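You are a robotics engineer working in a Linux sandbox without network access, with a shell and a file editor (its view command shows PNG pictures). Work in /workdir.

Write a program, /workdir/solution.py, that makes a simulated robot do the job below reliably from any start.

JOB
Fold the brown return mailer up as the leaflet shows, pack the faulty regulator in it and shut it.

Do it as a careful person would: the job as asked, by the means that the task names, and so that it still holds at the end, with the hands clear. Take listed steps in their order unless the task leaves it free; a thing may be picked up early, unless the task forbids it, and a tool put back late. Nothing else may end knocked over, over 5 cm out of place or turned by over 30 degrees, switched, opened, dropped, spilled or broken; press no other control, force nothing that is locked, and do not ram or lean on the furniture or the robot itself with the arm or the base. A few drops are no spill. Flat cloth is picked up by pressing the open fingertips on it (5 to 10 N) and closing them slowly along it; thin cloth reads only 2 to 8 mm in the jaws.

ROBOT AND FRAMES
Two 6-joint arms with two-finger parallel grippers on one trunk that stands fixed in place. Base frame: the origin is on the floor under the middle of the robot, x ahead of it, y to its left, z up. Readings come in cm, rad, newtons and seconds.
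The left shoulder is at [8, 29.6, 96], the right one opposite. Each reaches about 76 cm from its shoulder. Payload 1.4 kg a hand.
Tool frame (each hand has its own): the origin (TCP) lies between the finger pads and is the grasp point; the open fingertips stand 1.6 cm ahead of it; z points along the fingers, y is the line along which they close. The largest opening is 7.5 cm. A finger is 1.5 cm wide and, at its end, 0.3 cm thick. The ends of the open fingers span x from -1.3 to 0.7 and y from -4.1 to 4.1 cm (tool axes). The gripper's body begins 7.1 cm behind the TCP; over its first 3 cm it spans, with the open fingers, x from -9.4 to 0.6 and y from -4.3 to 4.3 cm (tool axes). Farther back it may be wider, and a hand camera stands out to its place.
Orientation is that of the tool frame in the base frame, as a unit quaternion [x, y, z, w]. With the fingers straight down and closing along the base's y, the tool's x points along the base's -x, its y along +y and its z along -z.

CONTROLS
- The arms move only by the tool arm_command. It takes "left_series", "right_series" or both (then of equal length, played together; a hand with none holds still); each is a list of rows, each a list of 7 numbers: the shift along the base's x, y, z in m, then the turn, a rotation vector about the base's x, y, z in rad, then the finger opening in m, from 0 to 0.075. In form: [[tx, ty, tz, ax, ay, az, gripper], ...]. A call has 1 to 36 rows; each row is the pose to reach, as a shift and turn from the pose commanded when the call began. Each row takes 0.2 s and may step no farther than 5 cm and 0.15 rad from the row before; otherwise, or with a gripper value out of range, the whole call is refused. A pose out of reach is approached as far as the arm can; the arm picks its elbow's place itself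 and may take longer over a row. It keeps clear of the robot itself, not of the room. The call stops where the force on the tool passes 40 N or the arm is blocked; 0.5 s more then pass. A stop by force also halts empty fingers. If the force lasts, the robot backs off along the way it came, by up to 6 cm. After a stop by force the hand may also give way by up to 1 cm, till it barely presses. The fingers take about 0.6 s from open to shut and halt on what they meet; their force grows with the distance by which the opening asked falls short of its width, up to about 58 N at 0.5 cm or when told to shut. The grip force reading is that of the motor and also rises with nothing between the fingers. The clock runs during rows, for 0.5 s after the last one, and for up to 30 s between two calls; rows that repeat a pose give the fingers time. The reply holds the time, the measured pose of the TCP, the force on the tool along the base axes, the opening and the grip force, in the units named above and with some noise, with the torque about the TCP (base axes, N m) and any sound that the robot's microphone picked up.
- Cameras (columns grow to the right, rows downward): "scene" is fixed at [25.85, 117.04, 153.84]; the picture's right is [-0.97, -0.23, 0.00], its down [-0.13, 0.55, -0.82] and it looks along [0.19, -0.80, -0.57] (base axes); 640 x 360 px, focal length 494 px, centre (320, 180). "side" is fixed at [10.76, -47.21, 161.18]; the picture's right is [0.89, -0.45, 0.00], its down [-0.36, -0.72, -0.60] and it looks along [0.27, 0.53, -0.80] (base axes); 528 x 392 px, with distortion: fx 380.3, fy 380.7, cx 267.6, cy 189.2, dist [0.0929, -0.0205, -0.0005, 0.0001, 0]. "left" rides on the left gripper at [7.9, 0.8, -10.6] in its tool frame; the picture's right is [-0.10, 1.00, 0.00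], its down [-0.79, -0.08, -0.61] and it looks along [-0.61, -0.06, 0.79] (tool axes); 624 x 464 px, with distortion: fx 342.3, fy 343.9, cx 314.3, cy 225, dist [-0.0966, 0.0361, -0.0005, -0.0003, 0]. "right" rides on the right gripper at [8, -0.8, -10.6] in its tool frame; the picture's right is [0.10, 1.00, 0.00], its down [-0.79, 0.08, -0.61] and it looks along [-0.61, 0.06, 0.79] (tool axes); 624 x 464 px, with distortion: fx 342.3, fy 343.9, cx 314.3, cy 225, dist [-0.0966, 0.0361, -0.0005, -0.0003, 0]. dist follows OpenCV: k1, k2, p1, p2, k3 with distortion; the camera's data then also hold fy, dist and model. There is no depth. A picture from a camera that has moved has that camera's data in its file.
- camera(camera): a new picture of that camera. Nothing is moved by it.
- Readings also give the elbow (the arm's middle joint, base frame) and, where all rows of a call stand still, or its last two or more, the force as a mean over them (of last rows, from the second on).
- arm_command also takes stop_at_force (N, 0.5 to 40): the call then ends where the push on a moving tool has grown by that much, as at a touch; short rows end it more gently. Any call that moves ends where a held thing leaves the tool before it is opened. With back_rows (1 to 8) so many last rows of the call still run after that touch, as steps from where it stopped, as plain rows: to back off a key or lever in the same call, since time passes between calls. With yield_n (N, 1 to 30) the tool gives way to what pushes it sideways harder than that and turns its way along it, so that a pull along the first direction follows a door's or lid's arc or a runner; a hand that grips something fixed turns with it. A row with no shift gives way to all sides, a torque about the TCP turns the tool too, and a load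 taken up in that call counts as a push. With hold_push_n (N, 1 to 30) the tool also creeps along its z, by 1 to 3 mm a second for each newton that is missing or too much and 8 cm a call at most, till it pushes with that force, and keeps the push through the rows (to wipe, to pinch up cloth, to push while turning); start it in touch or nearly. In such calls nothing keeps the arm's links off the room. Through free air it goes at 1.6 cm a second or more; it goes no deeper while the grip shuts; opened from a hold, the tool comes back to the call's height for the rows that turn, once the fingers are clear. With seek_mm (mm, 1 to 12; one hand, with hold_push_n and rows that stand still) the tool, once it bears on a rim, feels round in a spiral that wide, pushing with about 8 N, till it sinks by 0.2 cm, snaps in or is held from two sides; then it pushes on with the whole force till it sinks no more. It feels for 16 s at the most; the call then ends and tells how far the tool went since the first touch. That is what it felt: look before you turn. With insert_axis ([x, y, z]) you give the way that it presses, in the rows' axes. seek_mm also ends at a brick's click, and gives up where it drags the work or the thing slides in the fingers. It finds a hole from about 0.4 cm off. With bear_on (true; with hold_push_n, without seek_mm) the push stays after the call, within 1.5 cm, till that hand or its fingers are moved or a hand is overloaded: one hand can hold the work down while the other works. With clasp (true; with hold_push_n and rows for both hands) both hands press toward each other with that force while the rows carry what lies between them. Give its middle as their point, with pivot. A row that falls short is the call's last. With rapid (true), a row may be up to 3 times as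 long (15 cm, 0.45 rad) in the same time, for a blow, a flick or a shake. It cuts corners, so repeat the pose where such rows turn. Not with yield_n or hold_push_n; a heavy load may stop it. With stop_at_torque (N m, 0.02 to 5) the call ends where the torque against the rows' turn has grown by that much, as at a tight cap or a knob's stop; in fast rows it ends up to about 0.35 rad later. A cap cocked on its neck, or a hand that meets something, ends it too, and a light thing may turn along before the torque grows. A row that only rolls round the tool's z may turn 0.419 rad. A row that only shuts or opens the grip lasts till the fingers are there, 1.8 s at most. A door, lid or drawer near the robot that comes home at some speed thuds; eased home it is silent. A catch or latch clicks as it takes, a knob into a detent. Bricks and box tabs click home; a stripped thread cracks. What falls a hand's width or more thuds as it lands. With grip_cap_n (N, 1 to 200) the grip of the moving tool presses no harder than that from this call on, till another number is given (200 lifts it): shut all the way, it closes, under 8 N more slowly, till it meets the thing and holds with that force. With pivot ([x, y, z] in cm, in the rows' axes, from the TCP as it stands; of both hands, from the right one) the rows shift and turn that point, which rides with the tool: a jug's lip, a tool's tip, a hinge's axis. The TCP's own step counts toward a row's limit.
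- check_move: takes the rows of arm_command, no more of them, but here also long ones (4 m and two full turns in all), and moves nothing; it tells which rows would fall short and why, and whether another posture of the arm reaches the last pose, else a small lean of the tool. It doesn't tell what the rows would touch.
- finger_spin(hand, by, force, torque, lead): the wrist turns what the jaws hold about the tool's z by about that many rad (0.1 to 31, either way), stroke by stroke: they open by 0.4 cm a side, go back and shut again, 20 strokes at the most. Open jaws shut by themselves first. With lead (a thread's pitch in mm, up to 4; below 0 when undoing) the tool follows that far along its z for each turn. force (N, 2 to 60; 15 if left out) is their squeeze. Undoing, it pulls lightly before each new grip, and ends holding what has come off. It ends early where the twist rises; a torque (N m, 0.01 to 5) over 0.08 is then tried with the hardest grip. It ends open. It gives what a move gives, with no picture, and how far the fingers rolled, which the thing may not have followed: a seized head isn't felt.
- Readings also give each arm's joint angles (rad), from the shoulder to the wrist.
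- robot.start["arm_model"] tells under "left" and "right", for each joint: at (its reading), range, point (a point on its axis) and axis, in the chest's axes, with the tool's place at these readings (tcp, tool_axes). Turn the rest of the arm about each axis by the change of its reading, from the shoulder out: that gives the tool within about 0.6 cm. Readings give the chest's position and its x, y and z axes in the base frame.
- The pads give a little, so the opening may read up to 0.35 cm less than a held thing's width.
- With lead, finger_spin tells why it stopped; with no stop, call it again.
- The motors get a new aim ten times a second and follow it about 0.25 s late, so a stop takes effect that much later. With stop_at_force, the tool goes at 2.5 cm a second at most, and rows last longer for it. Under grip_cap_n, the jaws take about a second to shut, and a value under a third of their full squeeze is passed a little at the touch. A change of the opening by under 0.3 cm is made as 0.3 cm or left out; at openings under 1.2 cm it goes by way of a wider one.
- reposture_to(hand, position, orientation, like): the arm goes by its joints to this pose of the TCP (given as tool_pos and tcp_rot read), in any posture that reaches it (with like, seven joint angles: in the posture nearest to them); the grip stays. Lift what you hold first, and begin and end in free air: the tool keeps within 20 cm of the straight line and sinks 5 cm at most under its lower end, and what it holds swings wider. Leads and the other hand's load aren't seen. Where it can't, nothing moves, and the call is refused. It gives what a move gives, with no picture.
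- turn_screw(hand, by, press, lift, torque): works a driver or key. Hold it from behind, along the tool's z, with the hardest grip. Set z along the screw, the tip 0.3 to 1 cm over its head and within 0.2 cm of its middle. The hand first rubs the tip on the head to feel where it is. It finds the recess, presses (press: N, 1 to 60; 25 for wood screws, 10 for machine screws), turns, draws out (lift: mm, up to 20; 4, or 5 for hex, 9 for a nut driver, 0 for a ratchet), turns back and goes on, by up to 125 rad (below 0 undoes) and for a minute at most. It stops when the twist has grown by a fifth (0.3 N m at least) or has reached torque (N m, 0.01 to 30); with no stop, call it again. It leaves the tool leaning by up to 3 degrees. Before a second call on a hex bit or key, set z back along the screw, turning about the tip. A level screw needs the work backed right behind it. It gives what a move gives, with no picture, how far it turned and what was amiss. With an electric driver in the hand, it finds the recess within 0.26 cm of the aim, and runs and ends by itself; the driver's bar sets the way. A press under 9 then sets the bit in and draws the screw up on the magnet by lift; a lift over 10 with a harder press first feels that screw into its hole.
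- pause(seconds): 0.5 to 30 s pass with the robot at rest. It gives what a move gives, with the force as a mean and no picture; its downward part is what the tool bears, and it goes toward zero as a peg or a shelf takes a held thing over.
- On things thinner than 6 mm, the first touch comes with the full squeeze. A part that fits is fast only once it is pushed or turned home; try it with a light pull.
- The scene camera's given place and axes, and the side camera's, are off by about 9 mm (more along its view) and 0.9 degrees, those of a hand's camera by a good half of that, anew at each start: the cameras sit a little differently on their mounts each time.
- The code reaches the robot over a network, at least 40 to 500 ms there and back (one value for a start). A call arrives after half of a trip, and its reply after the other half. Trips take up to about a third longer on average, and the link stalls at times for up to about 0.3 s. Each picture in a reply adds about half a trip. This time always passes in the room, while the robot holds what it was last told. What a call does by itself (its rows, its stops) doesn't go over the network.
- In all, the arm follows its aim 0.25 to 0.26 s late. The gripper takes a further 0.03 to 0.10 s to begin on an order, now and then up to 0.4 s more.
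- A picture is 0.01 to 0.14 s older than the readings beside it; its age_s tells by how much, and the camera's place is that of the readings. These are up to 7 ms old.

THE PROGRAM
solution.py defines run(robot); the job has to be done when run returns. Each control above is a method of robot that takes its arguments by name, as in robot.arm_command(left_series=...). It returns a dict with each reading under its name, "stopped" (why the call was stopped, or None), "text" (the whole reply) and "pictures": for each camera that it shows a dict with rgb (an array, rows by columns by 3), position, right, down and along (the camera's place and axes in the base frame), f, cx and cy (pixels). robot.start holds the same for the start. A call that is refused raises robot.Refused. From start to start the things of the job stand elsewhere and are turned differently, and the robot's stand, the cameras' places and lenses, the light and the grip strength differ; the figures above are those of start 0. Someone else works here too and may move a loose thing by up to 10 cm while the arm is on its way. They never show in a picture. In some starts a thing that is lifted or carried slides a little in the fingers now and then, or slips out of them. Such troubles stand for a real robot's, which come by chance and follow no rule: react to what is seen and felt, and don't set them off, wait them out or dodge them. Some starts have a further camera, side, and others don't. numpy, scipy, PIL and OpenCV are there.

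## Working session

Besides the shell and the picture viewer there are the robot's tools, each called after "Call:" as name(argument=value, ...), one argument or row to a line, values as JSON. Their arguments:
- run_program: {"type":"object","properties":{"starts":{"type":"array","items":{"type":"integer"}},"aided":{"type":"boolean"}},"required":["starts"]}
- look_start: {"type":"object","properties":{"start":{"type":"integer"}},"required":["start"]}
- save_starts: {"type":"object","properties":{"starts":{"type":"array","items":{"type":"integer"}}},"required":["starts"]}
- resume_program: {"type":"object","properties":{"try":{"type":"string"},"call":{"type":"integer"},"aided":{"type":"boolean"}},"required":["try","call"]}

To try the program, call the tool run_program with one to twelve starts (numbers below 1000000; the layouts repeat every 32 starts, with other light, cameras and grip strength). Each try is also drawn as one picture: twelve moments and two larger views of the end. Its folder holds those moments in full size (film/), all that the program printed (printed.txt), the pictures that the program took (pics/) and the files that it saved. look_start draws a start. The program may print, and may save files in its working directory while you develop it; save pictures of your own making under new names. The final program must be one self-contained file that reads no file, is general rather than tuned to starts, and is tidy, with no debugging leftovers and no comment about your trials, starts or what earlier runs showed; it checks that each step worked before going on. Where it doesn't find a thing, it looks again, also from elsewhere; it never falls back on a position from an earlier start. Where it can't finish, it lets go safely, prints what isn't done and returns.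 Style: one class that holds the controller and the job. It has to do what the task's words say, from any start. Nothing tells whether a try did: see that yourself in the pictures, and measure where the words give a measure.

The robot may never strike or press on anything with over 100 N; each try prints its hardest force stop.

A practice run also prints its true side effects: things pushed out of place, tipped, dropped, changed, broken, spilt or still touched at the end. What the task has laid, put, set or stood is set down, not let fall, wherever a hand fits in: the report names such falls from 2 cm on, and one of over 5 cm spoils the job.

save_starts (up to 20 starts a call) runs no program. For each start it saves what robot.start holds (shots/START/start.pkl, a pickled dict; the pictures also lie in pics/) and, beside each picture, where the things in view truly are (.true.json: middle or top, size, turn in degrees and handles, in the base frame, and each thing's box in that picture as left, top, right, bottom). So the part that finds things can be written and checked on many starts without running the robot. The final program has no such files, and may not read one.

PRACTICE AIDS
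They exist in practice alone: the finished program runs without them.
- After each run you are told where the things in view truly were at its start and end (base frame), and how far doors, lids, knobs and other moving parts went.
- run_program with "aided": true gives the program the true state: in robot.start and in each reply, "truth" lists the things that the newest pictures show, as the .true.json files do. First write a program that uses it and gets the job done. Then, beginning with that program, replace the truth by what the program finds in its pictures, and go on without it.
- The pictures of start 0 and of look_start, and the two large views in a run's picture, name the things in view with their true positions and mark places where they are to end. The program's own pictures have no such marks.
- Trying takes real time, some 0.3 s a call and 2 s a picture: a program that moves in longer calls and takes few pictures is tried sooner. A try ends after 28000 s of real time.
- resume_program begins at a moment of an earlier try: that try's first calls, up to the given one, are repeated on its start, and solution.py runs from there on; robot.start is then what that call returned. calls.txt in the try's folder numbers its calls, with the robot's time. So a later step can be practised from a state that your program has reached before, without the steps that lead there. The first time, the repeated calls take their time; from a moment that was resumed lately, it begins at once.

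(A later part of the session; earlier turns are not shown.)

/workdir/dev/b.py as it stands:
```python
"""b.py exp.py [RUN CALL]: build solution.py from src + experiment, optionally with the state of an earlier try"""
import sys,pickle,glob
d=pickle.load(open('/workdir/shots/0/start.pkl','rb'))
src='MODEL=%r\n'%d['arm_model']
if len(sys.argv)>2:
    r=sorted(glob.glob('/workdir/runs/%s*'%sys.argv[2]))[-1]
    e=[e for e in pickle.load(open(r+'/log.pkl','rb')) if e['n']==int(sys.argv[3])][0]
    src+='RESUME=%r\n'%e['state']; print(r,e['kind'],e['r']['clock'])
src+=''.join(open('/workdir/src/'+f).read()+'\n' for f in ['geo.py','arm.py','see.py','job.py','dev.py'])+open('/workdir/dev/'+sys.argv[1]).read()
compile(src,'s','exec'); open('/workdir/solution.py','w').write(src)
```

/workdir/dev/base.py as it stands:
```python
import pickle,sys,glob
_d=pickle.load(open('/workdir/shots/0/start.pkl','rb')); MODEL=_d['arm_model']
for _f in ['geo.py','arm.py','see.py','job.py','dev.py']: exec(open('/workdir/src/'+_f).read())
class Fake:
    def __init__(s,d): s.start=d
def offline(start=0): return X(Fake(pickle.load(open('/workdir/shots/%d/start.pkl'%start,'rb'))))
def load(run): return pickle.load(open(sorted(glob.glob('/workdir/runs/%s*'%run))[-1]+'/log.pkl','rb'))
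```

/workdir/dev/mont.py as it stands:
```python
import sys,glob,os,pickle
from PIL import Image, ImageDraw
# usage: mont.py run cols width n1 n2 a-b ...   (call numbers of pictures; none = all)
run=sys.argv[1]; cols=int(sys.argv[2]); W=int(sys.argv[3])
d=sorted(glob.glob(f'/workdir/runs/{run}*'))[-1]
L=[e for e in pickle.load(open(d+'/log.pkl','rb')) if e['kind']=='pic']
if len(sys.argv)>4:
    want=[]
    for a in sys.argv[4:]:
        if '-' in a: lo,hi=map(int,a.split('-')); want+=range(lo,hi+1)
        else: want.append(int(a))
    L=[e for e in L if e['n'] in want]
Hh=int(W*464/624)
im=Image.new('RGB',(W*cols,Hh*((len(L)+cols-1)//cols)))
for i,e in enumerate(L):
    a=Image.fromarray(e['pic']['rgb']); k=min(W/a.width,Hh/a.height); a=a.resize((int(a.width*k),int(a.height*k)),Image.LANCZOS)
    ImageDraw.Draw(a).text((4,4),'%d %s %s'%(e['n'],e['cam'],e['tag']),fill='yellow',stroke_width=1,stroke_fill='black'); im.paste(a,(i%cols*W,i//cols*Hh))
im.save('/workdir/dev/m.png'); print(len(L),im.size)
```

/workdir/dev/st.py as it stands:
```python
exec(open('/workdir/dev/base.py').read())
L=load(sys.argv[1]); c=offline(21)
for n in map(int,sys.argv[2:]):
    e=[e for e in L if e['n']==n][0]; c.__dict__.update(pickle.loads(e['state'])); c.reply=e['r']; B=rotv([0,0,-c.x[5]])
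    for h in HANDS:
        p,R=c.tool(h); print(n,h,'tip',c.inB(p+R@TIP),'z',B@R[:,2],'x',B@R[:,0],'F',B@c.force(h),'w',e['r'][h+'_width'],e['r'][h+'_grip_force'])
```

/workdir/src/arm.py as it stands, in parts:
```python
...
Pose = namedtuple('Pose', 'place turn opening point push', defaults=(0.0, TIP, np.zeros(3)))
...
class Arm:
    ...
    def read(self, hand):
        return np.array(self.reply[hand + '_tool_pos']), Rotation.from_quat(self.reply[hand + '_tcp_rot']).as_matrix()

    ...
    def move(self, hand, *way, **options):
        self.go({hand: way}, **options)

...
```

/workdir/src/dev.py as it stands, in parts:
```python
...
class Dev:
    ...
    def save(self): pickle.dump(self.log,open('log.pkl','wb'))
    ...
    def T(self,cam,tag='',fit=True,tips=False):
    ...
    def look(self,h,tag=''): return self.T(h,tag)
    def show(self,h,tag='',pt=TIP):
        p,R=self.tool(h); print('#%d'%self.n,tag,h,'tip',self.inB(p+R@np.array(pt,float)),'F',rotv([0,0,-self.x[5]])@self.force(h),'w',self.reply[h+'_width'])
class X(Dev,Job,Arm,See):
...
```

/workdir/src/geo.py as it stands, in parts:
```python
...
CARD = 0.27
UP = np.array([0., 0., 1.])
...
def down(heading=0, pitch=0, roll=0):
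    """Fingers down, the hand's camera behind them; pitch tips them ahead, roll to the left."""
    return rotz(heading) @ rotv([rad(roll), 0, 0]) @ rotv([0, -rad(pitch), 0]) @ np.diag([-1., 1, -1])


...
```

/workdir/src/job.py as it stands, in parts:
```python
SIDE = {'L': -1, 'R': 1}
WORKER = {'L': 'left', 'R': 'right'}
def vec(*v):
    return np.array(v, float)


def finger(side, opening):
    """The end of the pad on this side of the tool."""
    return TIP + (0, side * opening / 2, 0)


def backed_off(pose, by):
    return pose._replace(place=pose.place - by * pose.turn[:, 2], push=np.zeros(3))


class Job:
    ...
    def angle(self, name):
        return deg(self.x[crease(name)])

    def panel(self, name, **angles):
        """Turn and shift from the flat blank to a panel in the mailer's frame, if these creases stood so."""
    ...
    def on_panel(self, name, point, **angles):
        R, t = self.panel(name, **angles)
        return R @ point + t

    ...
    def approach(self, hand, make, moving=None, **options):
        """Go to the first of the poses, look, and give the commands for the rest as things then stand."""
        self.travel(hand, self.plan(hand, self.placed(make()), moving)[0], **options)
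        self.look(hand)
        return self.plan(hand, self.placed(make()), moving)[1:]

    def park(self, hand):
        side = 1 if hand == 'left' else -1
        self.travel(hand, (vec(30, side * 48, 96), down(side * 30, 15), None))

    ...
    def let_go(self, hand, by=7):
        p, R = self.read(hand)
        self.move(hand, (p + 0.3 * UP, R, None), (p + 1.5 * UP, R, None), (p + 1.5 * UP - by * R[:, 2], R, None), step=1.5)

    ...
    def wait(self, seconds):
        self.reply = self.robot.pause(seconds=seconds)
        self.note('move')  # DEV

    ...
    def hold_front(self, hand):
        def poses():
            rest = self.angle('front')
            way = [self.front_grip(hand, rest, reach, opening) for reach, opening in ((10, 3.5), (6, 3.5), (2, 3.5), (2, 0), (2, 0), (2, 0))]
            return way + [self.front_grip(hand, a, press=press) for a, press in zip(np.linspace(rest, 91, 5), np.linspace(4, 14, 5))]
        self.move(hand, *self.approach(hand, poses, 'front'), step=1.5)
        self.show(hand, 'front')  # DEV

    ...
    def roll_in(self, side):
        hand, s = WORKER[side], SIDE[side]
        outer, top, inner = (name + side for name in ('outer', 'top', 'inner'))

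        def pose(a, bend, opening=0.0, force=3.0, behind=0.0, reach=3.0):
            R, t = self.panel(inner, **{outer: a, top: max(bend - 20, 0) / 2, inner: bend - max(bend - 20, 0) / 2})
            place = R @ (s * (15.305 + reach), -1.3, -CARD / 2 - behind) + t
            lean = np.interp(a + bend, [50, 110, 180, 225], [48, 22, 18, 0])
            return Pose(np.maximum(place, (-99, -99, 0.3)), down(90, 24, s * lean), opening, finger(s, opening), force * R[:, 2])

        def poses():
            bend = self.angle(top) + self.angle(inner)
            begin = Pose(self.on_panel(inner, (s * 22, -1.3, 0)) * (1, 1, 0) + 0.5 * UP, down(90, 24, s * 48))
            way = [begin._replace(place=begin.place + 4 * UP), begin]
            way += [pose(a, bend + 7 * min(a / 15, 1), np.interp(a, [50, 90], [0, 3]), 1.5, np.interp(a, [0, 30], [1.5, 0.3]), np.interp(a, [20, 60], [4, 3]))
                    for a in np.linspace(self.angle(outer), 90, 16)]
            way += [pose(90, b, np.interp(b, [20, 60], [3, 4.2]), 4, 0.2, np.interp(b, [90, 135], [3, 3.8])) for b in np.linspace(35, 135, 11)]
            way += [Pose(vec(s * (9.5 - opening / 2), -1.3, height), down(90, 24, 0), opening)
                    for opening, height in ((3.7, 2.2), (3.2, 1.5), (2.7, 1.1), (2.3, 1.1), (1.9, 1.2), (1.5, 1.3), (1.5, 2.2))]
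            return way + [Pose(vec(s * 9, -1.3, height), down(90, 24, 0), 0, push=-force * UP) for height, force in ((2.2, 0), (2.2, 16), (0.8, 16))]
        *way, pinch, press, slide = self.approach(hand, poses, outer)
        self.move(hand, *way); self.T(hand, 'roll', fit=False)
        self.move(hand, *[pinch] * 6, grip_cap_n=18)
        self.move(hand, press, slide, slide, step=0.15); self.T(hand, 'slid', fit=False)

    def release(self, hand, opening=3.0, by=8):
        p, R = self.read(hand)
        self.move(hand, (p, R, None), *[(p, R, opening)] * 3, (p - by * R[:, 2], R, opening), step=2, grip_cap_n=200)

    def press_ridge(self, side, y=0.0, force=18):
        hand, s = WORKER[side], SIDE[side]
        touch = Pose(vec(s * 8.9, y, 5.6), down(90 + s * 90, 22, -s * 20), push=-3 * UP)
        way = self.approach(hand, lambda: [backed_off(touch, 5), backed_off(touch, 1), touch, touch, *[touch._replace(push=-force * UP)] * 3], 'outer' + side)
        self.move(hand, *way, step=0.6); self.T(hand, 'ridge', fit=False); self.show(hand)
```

Call:
resume_program(
  try="044_start21",
  call=158,
  aided=true,
)

```text
start 21: the program ran to its end; ended at 426 s after 14 calls; force stops 1, the hardest at 43 N; side effects: rp mailer right roll is still touched; rp mailer left side is still touched; rp mailer left inner is still touched; picture: runs/045_start21/film.png
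truly, at the start (base frame, cm): brown return mailer middle [44.0, 16.5, 74.1], turned -2.0 degrees; faulty regulator middle [47.3, -27.8, 76.0], turned 5.0 degrees; brown return mailer inside top [44.0, 16.9, 74.3], turned -2.0 degrees; brown return mailer left front ear middle [32.3, 8.6, 74.1], turned to -0.0 degrees (shut 90.0, open 0.0); brown return mailer front wall middle [43.8, 8.2, 74.1], turned to 0.0 degrees (shut 90.0, open 0.0); brown return mailer left lid wing middle [34.3, 33.3, 74.1], turned to 0.0 degrees (shut 90.0, open 0.0); regulator tray middle [46.9, -27.8, 74.7], turned 5.0 degrees; brown return mailer left outer wall middle [32.0, 16.8, 74.1], turned to -0.0 degrees (shut 90.0, open 0.0); brown return mailer left wall top middle [29.0, 16.9, 74.1], turned to 0.0 degrees (shut 90.0, open 0.0); brown return mailer tuck flap middle [44.6, 40.7, 74.1], turned to -0.0 degrees (shut 90.0, open 0.0); brown return mailer left inner wall middle [26.1, 17.0, 74.1], turned to 0.0 degrees (shut 90.0, open 0.0); brown return mailer left back ear middle [32.8, 25.0, 74.1], turned to 0.0 degrees (shut 90.0, open 0.0); brown return mailer right front ear middle [55.2, 8.0, 74.1], turned to -0.0 degrees (shut 90.0, open 0.0); brown return mailer lid middle [44.4, 32.9, 74.1], turned to -0.0 degrees (shut 90.0, open 0.0); brown return mailer back wall middle [44.2, 24.8, 74.1], turned to -0.0 degrees (shut 90.0, open 0.0); brown return mailer right outer wall middle [56.0, 16.2, 74.1], turned to -0.0 degrees (shut 90.0, open 0.0)
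truly, at the end (base frame, cm): brown return mailer middle [44.6, 18.5, 74.2], turned -90.0 degrees; faulty regulator middle [47.3, -27.8, 76.0], turned 5.0 degrees; brown return mailer left front ear middle [41.3, 27.5, 76.7], turned to 89.5 degrees (shut 90.0, open 0.0); brown return mailer left inner wall middle [44.6, 27.2, 77.0], turned to 99.5 degrees (shut 90.0, open 0.0); brown return mailer left outer wall middle [44.6, 27.9, 76.8], turned to 89.6 degrees (shut 90.0, open 0.0); brown return mailer right wall top middle [44.7, 9.5, 79.5], turned to 79.9 degrees (shut 90.0, open 0.0); brown return mailer left wall top middle [44.6, 27.5, 79.5], turned to 81.0 degrees (shut 90.0, open 0.0); brown return mailer right inner wall middle [44.7, 9.9, 77.0], turned to 99.2 degrees (shut 90.0, open 0.0); brown return mailer right outer wall middle [44.7, 9.2, 76.8], turned to 89.5 degrees (shut 90.0, open 0.0); brown return mailer left back ear middle [47.8, 27.6, 76.7], turned to 89.5 degrees (shut 90.0, open 0.0); brown return mailer right lid wing middle [50.9, 8.4, 85.1], turned to -1.4 degrees (shut 90.0, open 0.0); brown return mailer front wall middle [38.9, 18.5, 76.8], turned to 88.4 degrees (shut 90.0, open 0.0); brown return mailer left lid wing middle [50.7, 28.7, 85.0], turned to 0.2 degrees (shut 90.0, open 0.0); brown return mailer back wall middle [50.4, 18.6, 76.8], turned to 88.3 degrees (shut 90.0, open 0.0); brown return mailer lid middle [50.8, 18.6, 84.9], turned to -2.0 degrees (shut 90.0, open 0.0); brown return mailer tuck flap middle [50.5, 18.6, 92.6], turned to 20.2 degrees (shut 90.0, open 0.0)
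truly, parts that move: brown return mailer left front ear turns from 90 (shut) to 0 (open) degrees: -0 at the start, -0 to 89.5 on the way, 89.5 at the end; brown return mailer front wall turns from 90 (shut) to 0 (open) degrees: 0 at the start, 0 to 91.6 on the way, 88.4 at the end; brown return mailer left lid wing turns from 90 (shut) to 0 (open) degrees: 0 at the start, 0 to 0.2 on the way, 0.2 at the end; brown return mailer left outer wall turns from 90 (shut) to 0 (open) degrees: -0 at the start, -0 to 89.7 on the way, 89.6 at the end; brown return mailer left wall top turns from 90 (shut) to 0 (open) degrees: 0 at the start, 0 to 81 on the way, 81 at the end; brown return mailer tuck flap turns from 90 (shut) to 0 (open) degrees: -0 at the start, -0 to 20.2 on the way, 20.2 at the end; brown return mailer left inner wall turns from 90 (shut) to 0 (open) degrees: 0 at the start, 0 to 103.2 on the way, 99.5 at the end; brown return mailer left back ear turns from 90 (shut) to 0 (open) degrees: 0 at the start, 0 to 89.5 on the way, 89.5 at the end
#161  r (44.3 18.1 -91) back 88 topR 80 innerR 100 n101 0.3
#163 ridge r (44.3 18.1 -91)  
#163  right tip [ 9.36 -0.51  5.01] F [-0.09 -0.7  18.9 ] w 0.0
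#165  l (44.3 18.1 -91)  n109 0.2
#167  l (44.3 18.2 -91)  n119 0.4
  #168 ['stopped in row 36 (left hand): the held thing left the tool; the commanded pose is now the measured one']
#170 roll l (44.3 18.4 -90) front 88 outerL 90 topL 76 innerL 103 frontearL 90 backearL 90 
  #172 ['heard: click, click', 'stopped in row 29 (left hand): the force on the tool passed its limit at 43 N (the readings are from after the']
HITCH stopped in row 29 (left hand): the force on the tool passed its limit at 43 N (the readings are from after the stop); the commanded pose is now the measured one
```

```bash
cd /workdir && python3 dev/st.py 045 169 171 172 | grep left;  python3 dev/st.py 044 154 155 | grep right; python3 dev/mont.py 045 2 500 163 170
```

```text
169 left tip [-8.66 -1.35  2.09] z [ 0.03  0.46 -0.89] x [ 0.01 -0.89 -0.46] F [ 1.09  0.42 -2.  ] w 1.45 0.0
171 left tip [-8.81 -1.09  2.15] z [ 0.05  0.46 -0.89] x [-0.01 -0.89 -0.46] F [ 1.18 -2.31 -0.3 ] w 0.89 34.2
172 left tip [-8.92 -0.9   1.88] z [ 0.03  0.47 -0.88] x [-0.   -0.88 -0.47] F [-0.37 -8.5  17.9 ] w 0.89 34.3
154 right tip [ 8.88 -1.51  2.03] z [-0.    0.4  -0.92] x [-0.01 -0.92 -0.4 ] F [ 6.7 -3.7 -3.3] w 0.89 15.7
155 right tip [ 9.21 -1.51  1.02] z [ 0.02  0.34 -0.94] x [-0.   -0.94 -0.34] F [ 1.6 -3.3 22.6] w 0.94 17.4
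2 (1000, 371)
```

View /workdir/dev/m.png

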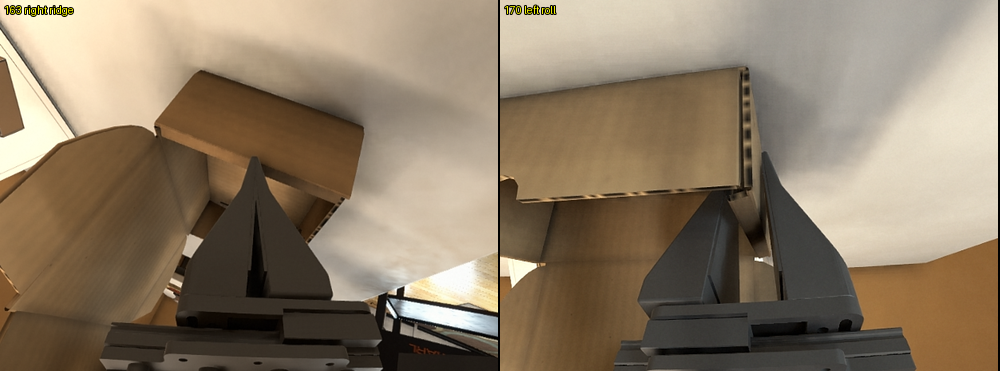

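```bash
cd /workdir
python3 - <<'E'
s=open('src/job.py').read()
s=s.replace("down(90, 24, 0), 0, push=-force * UP) for height, force in ((2.2, 0), (2.2, 16), (0.8, 16))]","down(90, 24, 0), 0.75, push=-force * UP) for height, force in ((2.2, 0), (2.2, 12), (1.2, 12))]")
s=s.replace("self.move(hand, *[pinch] * 6, grip_cap_n=18)","self.move(hand, *[pinch] * 3)")
s=s.replace("touch = Pose(vec(s * 8.9, y, 5.6), down(90 + s * 90, 22, -s * 20), push=-3 * UP)","touch = Pose(vec(s * 8.75, y, 5.6), down(90, 24, 0), push=-3 * UP)")
s+='''
    def fold_wing(self, side, peak=128):
        hand, s, name = WORKER[side], SIDE[side], 'wing' + side

        def pose(a, behind=0.0, force=0.0):
            R, t = self.panel(name, **{name: a})
            return Pose(R @ (s * 11.5, 16.4, -0.5 - behind) + t, down(90 + s * (8 - 0.3 * max(a, 0)), 5, s * 62), push=force * R[:, 2])

        def poses():
            rest = self.angle(name)
            begin, end = pose(rest, 1.5), pose(60)
            return [backed_off(begin, 5), begin, pose(rest), *[pose(a, force=4) for a in np.linspace(rest + 8, peak, 12)], pose(100), pose(80), end, backed_off(end, 6)]
        way = self.approach(hand, poses, name)
        self.move(hand, *way[:6]); self.T(hand, 'mid', fit=False)  # DEV
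        self.move(hand, *way[6:-4]); self.wait(8); self.T(hand, 'peak', fit=False)  # DEV
        self.move(hand, *way[-4:])
        self.look(hand, 'set')

    def fold_tuck(self, hand, peak=125):
        s = -1 if hand == 'left' else 1
        upright = self.panel('tuck', back=90, lid=0, tuck=0)[0]

        def pose(a, reach=1.8, opening=0.0):
            R, t = self.panel('tuck', tuck=a)
            return Pose(R @ (-s, 21.92 + reach, 0) + t, R @ upright.T @ down(90 + s * 90, 35), opening)

        def poses():
            rest = self.angle('tuck')
            way = [pose(rest, reach, opening) for reach, opening in ((9, 3.5), (5.5, 3.5), (1.8, 3.5), (1.8, 0), (1.8, 0), (1.8, 0))]
            way += [pose(a) for a in np.linspace(rest, peak, 14)]
            return way + [pose(a) for a in (110, 95, 80, 70)] + [pose(70, opening=3.5)] * 3 + [pose(70, 9, 3.5)]
        way = self.approach(hand, poses, 'tuck')
        self.move(hand, *way[:-8], step=2); self.T(hand, 'peak', fit=False)  # DEV
        self.move(hand, *way[-8:], step=2)
        self.look(hand, 'set')

    def back_stop(self, side):
        hand, s = WORKER[side], SIDE[side]
        touch = Pose(vec(s * 5.5, 6.5, 0), down(90 + s * 5, 3, s * 48), push=-4 * UP)
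        away = touch._replace(place=touch.place + (0, 1, 1), push=0 * UP)
        way = self.approach(hand, lambda: [backed_off(away, 8), away, touch, touch, touch._replace(push=-22 * UP)], 'back')
        self.move(hand, *way, step=1); self.show(hand)

    def shut_lid(self, hand, x=4.5):
        s = -1 if hand == 'left' else 1

        def pose(lid, tuck, lean, slack=0.0, above=0.0):
            """One fingertip on the flap and the other on the lid."""
            turn = down(90 + s * 90, 20, -s * lean)
            R, t = self.panel('lid', lid=lid)
            front, closing = self.on_panel('tuck', (x, 25.1, -CARD / 2), lid=lid, tuck=tuck), -s * turn[:, 1]
            opening = ((R @ (x, 21.92, -CARD / 2) + t - front) @ R[:, 2]) / (closing @ R[:, 2]) + slack
            return Pose(front + above * UP, turn, min(opening, 7.5), finger(s, min(opening, 7.5)))

        def poses():
            lid, tuck = self.angle('lid'), self.angle('tuck')
            way = [pose(lid, tuck, 0, 1.5, 4), pose(lid, tuck, 0, 1.5), pose(lid + 3, 82, 0, 1.2), pose(lid + 6, 92, 0, 0.8)]
            way += [pose(a, np.interp(a, [6, 30, 55, 67, 74], [92, 102, 113, 113, 106]), np.interp(a, [0, 30, 67], [0, 5, 38]), np.interp(a, [6, 20], [0.8, 0]))
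                    for a in np.linspace(lid + 10, 74, 17)]
            for a, lean, force in ((75, 30, 2), (78, 20, 4), (82, 10, 5), (86, 3, 6), (90, 0, 8), (91, 0, 12)):
                way.append(Pose(self.on_panel('lid', (x, 19.6, -CARD / 2), lid=a), down(90 + s * 90, 20, -s * lean), 5.0, finger(-s, 5.0), -force * UP))
            return way
        way = self.approach(hand, poses, 'lid')
        for a, b in ((0, 3), (3, 9), (9, 14), (14, 17), (17, 20), (20, 23), (23, 26)):
            self.move(hand, *way[a:b], step=1.5); self.T(hand, 'shut', fit=False); self.show(hand)
        self.let_go(hand); self.look(hand, 'set')
'''
open('src/job.py','w').write(s)
E
cat > dev/h2.py <<'E'
def run(robot):
    c=X(robot)
    try:
        c.let_go('right'); c.park('right'); c.release('left'); c.press_ridge('L'); c.let_go('left')
        c.hold_front('left'); c.fold_wing('R'); c.fold_tuck('right'); c.park('right'); c.release('left',3.5); c.park('left')
        c.hold_front('right'); c.fold_wing('L'); c.release('right',3.5); c.park('right'); c.T('scene')
        c.back_stop('R'); c.shut_lid('left'); c.let_go('right'); c.park('left'); c.park('right'); c.wait(10); c.T('scene')
    except Hitch as e: print('HITCH',e)
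    finally: c.save()
E
python3 dev/b.py h2.py 045 172
```

```text
/workdir/runs/045_start21 move 426.3
```

Call:
resume_program(
  try="045_start21",
  call=172,
  aided=true,
)

```text
start 21: the program ran to its end; ended at 483 s after 23 calls; force stops 1, the hardest at 43 N; side effects: rp mailer front is still touched; rp mailer flap is still touched; picture: runs/046_start21/film.png
truly, at the start (base frame, cm): brown return mailer middle [44.0, 16.5, 74.1], turned -2.0 degrees; faulty regulator middle [47.3, -27.8, 76.0], turned 5.0 degrees; brown return mailer inside top [44.0, 16.9, 74.3], turned -2.0 degrees; brown return mailer left front ear middle [32.3, 8.6, 74.1], turned to -0.0 degrees (shut 90.0, open 0.0); brown return mailer front wall middle [43.8, 8.2, 74.1], turned to 0.0 degrees (shut 90.0, open 0.0); brown return mailer left lid wing middle [34.3, 33.3, 74.1], turned to 0.0 degrees (shut 90.0, open 0.0); regulator tray middle [46.9, -27.8, 74.7], turned 5.0 degrees; brown return mailer left outer wall middle [32.0, 16.8, 74.1], turned to -0.0 degrees (shut 90.0, open 0.0); brown return mailer left wall top middle [29.0, 16.9, 74.1], turned to 0.0 degrees (shut 90.0, open 0.0); brown return mailer tuck flap middle [44.6, 40.7, 74.1], turned to -0.0 degrees (shut 90.0, open 0.0); brown return mailer left inner wall middle [26.1, 17.0, 74.1], turned to 0.0 degrees (shut 90.0, open 0.0); brown return mailer left back ear middle [32.8, 25.0, 74.1], turned to 0.0 degrees (shut 90.0, open 0.0); brown return mailer right front ear middle [55.2, 8.0, 74.1], turned to -0.0 degrees (shut 90.0, open 0.0); brown return mailer lid middle [44.4, 32.9, 74.1], turned to -0.0 degrees (shut 90.0, open 0.0); brown return mailer back wall middle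 [44.2, 24.8, 74.1], turned to -0.0 degrees (shut 90.0, open 0.0); brown return mailer right outer wall middle [56.0, 16.2, 74.1], turned to -0.0 degrees (shut 90.0, open 0.0)
truly, at the end (base frame, cm): brown return mailer middle [44.0, 18.2, 74.1], turned -92.0 degrees; faulty regulator middle [47.3, -27.8, 76.0], turned 5.0 degrees; brown return mailer inside top [44.4, 18.2, 74.3], turned -92.0 degrees; brown return mailer tuck flap middle [48.1, 18.1, 92.1], turned to 44.9 degrees (shut 90.0, open 0.0); brown return mailer front wall middle [38.2, 18.4, 76.8], turned to 87.0 degrees (shut 90.0, open 0.0); brown return mailer left front ear middle [41.0, 27.3, 76.8], turned to 89.5 degrees (shut 90.0, open 0.0); brown return mailer lid middle [49.7, 18.0, 84.9], turned to -0.5 degrees (shut 90.0, open 0.0); brown return mailer left inner wall middle [44.3, 26.8, 76.8], turned to 86.3 degrees (shut 90.0, open 0.0); brown return mailer left outer wall middle [44.3, 27.6, 76.8], turned to 89.5 degrees (shut 90.0, open 0.0); brown return mailer left wall top middle [44.3, 27.2, 79.4], turned to 92.9 degrees (shut 90.0, open 0.0); brown return mailer left back ear middle [47.5, 27.1, 76.7], turned to 89.5 degrees (shut 90.0, open 0.0); brown return mailer right lid wing middle [47.6, 9.1, 85.1], turned to 65.8 degrees (shut 90.0, open 0.0); brown return mailer back wall middle [49.6, 18.0, 76.8], turned to 90.1 degrees (shut 90.0, open 0.0); brown return mailer left lid wing middle [50.0, 28.1, 85.1], turned to 0.2 degrees (shut 90.0, open 0.0); brown return mailer right front ear middle [40.4, 9.3, 76.8], turned to 89.5 degrees (shut 90.0, open 0.0); brown return mailer right inner wall middle [43.7, 9.6, 77.0], turned to 99.2 degrees (shut 90.0, open 0.0)
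truly, parts that move: brown return mailer left front ear turns from 90 (shut) to 0 (open) degrees: -0 at the start, -0 to 90 on the way, 89.5 at the end; brown return mailer front wall turns from 90 (shut) to 0 (open) degrees: 0 at the start, 0 to 91.3 on the way, 87 at the end; brown return mailer left lid wing turns from 90 (shut) to 0 (open) degrees: 0 at the start, 0 to 0.2 on the way, 0.2 at the end; brown return mailer left outer wall turns from 90 (shut) to 0 (open) degrees: -0 at the start, -0 to 90.5 on the way, 89.5 at the end; brown return mailer left wall top turns from 90 (shut) to 0 (open) degrees: 0 at the start, 0 to 94.3 on the way, 92.9 at the end; brown return mailer tuck flap turns from 90 (shut) to 0 (open) degrees: -0 at the start, -0 to 44.9 on the way, 44.9 at the end; brown return mailer left inner wall turns from 90 (shut) to 0 (open) degrees: 0 at the start, 0 to 103.2 on the way, 86.3 at the end; brown return mailer left back ear turns from 90 (shut) to 0 (open) degrees: 0 at the start, 0 to 90 on the way, 89.5 at the end
#177  l (44.7 18.5 -90) tuck 20 topL 81 innerL 98 n92 0.2
#179 ridge l (44.7 18.5 -90) topL 94 innerL 86 
#179  left tip [-8.79 -1.59  4.87] F [-0.65 -5.39 33.1 ] w 0.0
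#182  l (44.4 18.5 -88)  n74 0.3
#183 front left tip [-3.74 -6.24  1.54] F [-0.61 -0.48 18.7 ] w 0.22
#185  r (44.0 18.4 -89 t3) front 90 n58 0.3
#187 mid r (44.0 18.4 -89 t3) back 90 wingR 30 
#190 peak r (44.1 18.5 -88 t2) wingR 113 
#192 set r (44.1 18.5 -88 t2) wingR 66 n58 0.1
   plan right tuck tilt 22 margin 0.05 gap -3.7 17 28
#194  r (44.1 18.4 -88 t2)  n36 0.2
   plan right tuck tilt 28 margin 0.02 gap -3.8 16 28
  #195 ['right hand out of reach, approached as far as the arm can: row 16 (row 16: the arm would meet the other arm; s']
HITCH a hand fell short of its aim
```

```bash
cd /workdir; wc src/*.py; ls dev; ls runs | tail -5
```

```text
  233  1866 14780 src/arm.py
   69   299  4443 src/dev.py
  195  1096  7704 src/geo.py
  312  2290 17654 src/job.py
  181  1393 10554 src/see.py
  990  6944 55135 total
b.py
balls.py
base.py
build.py
e1.py
e2.py
e3.py
e4.py
ear.py
f1.py
f10.py
f2.py
f3.py
f4.py
f5.py
f6.py
f7.py
f8.py
f9.py
flatfit.py
g1.py
g2.py
g3.py
g4.py
g5.py
g6.py
geom_truth.py
h1.py
h2.py
h3.py
kinfit.py
lay.pkl
lay2.py
layout.py
leaf.png
lib.py
m.png
mont.py
ov_scene0.png
ov_scene1.png
overview.py
plate.py
prim.py
reach.py
reach2.py
rect.py
src_c3
st.py
stiff.py
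tips.py
v0.py
042_start21
043_start21
044_start21
045_start21
046_start21
```

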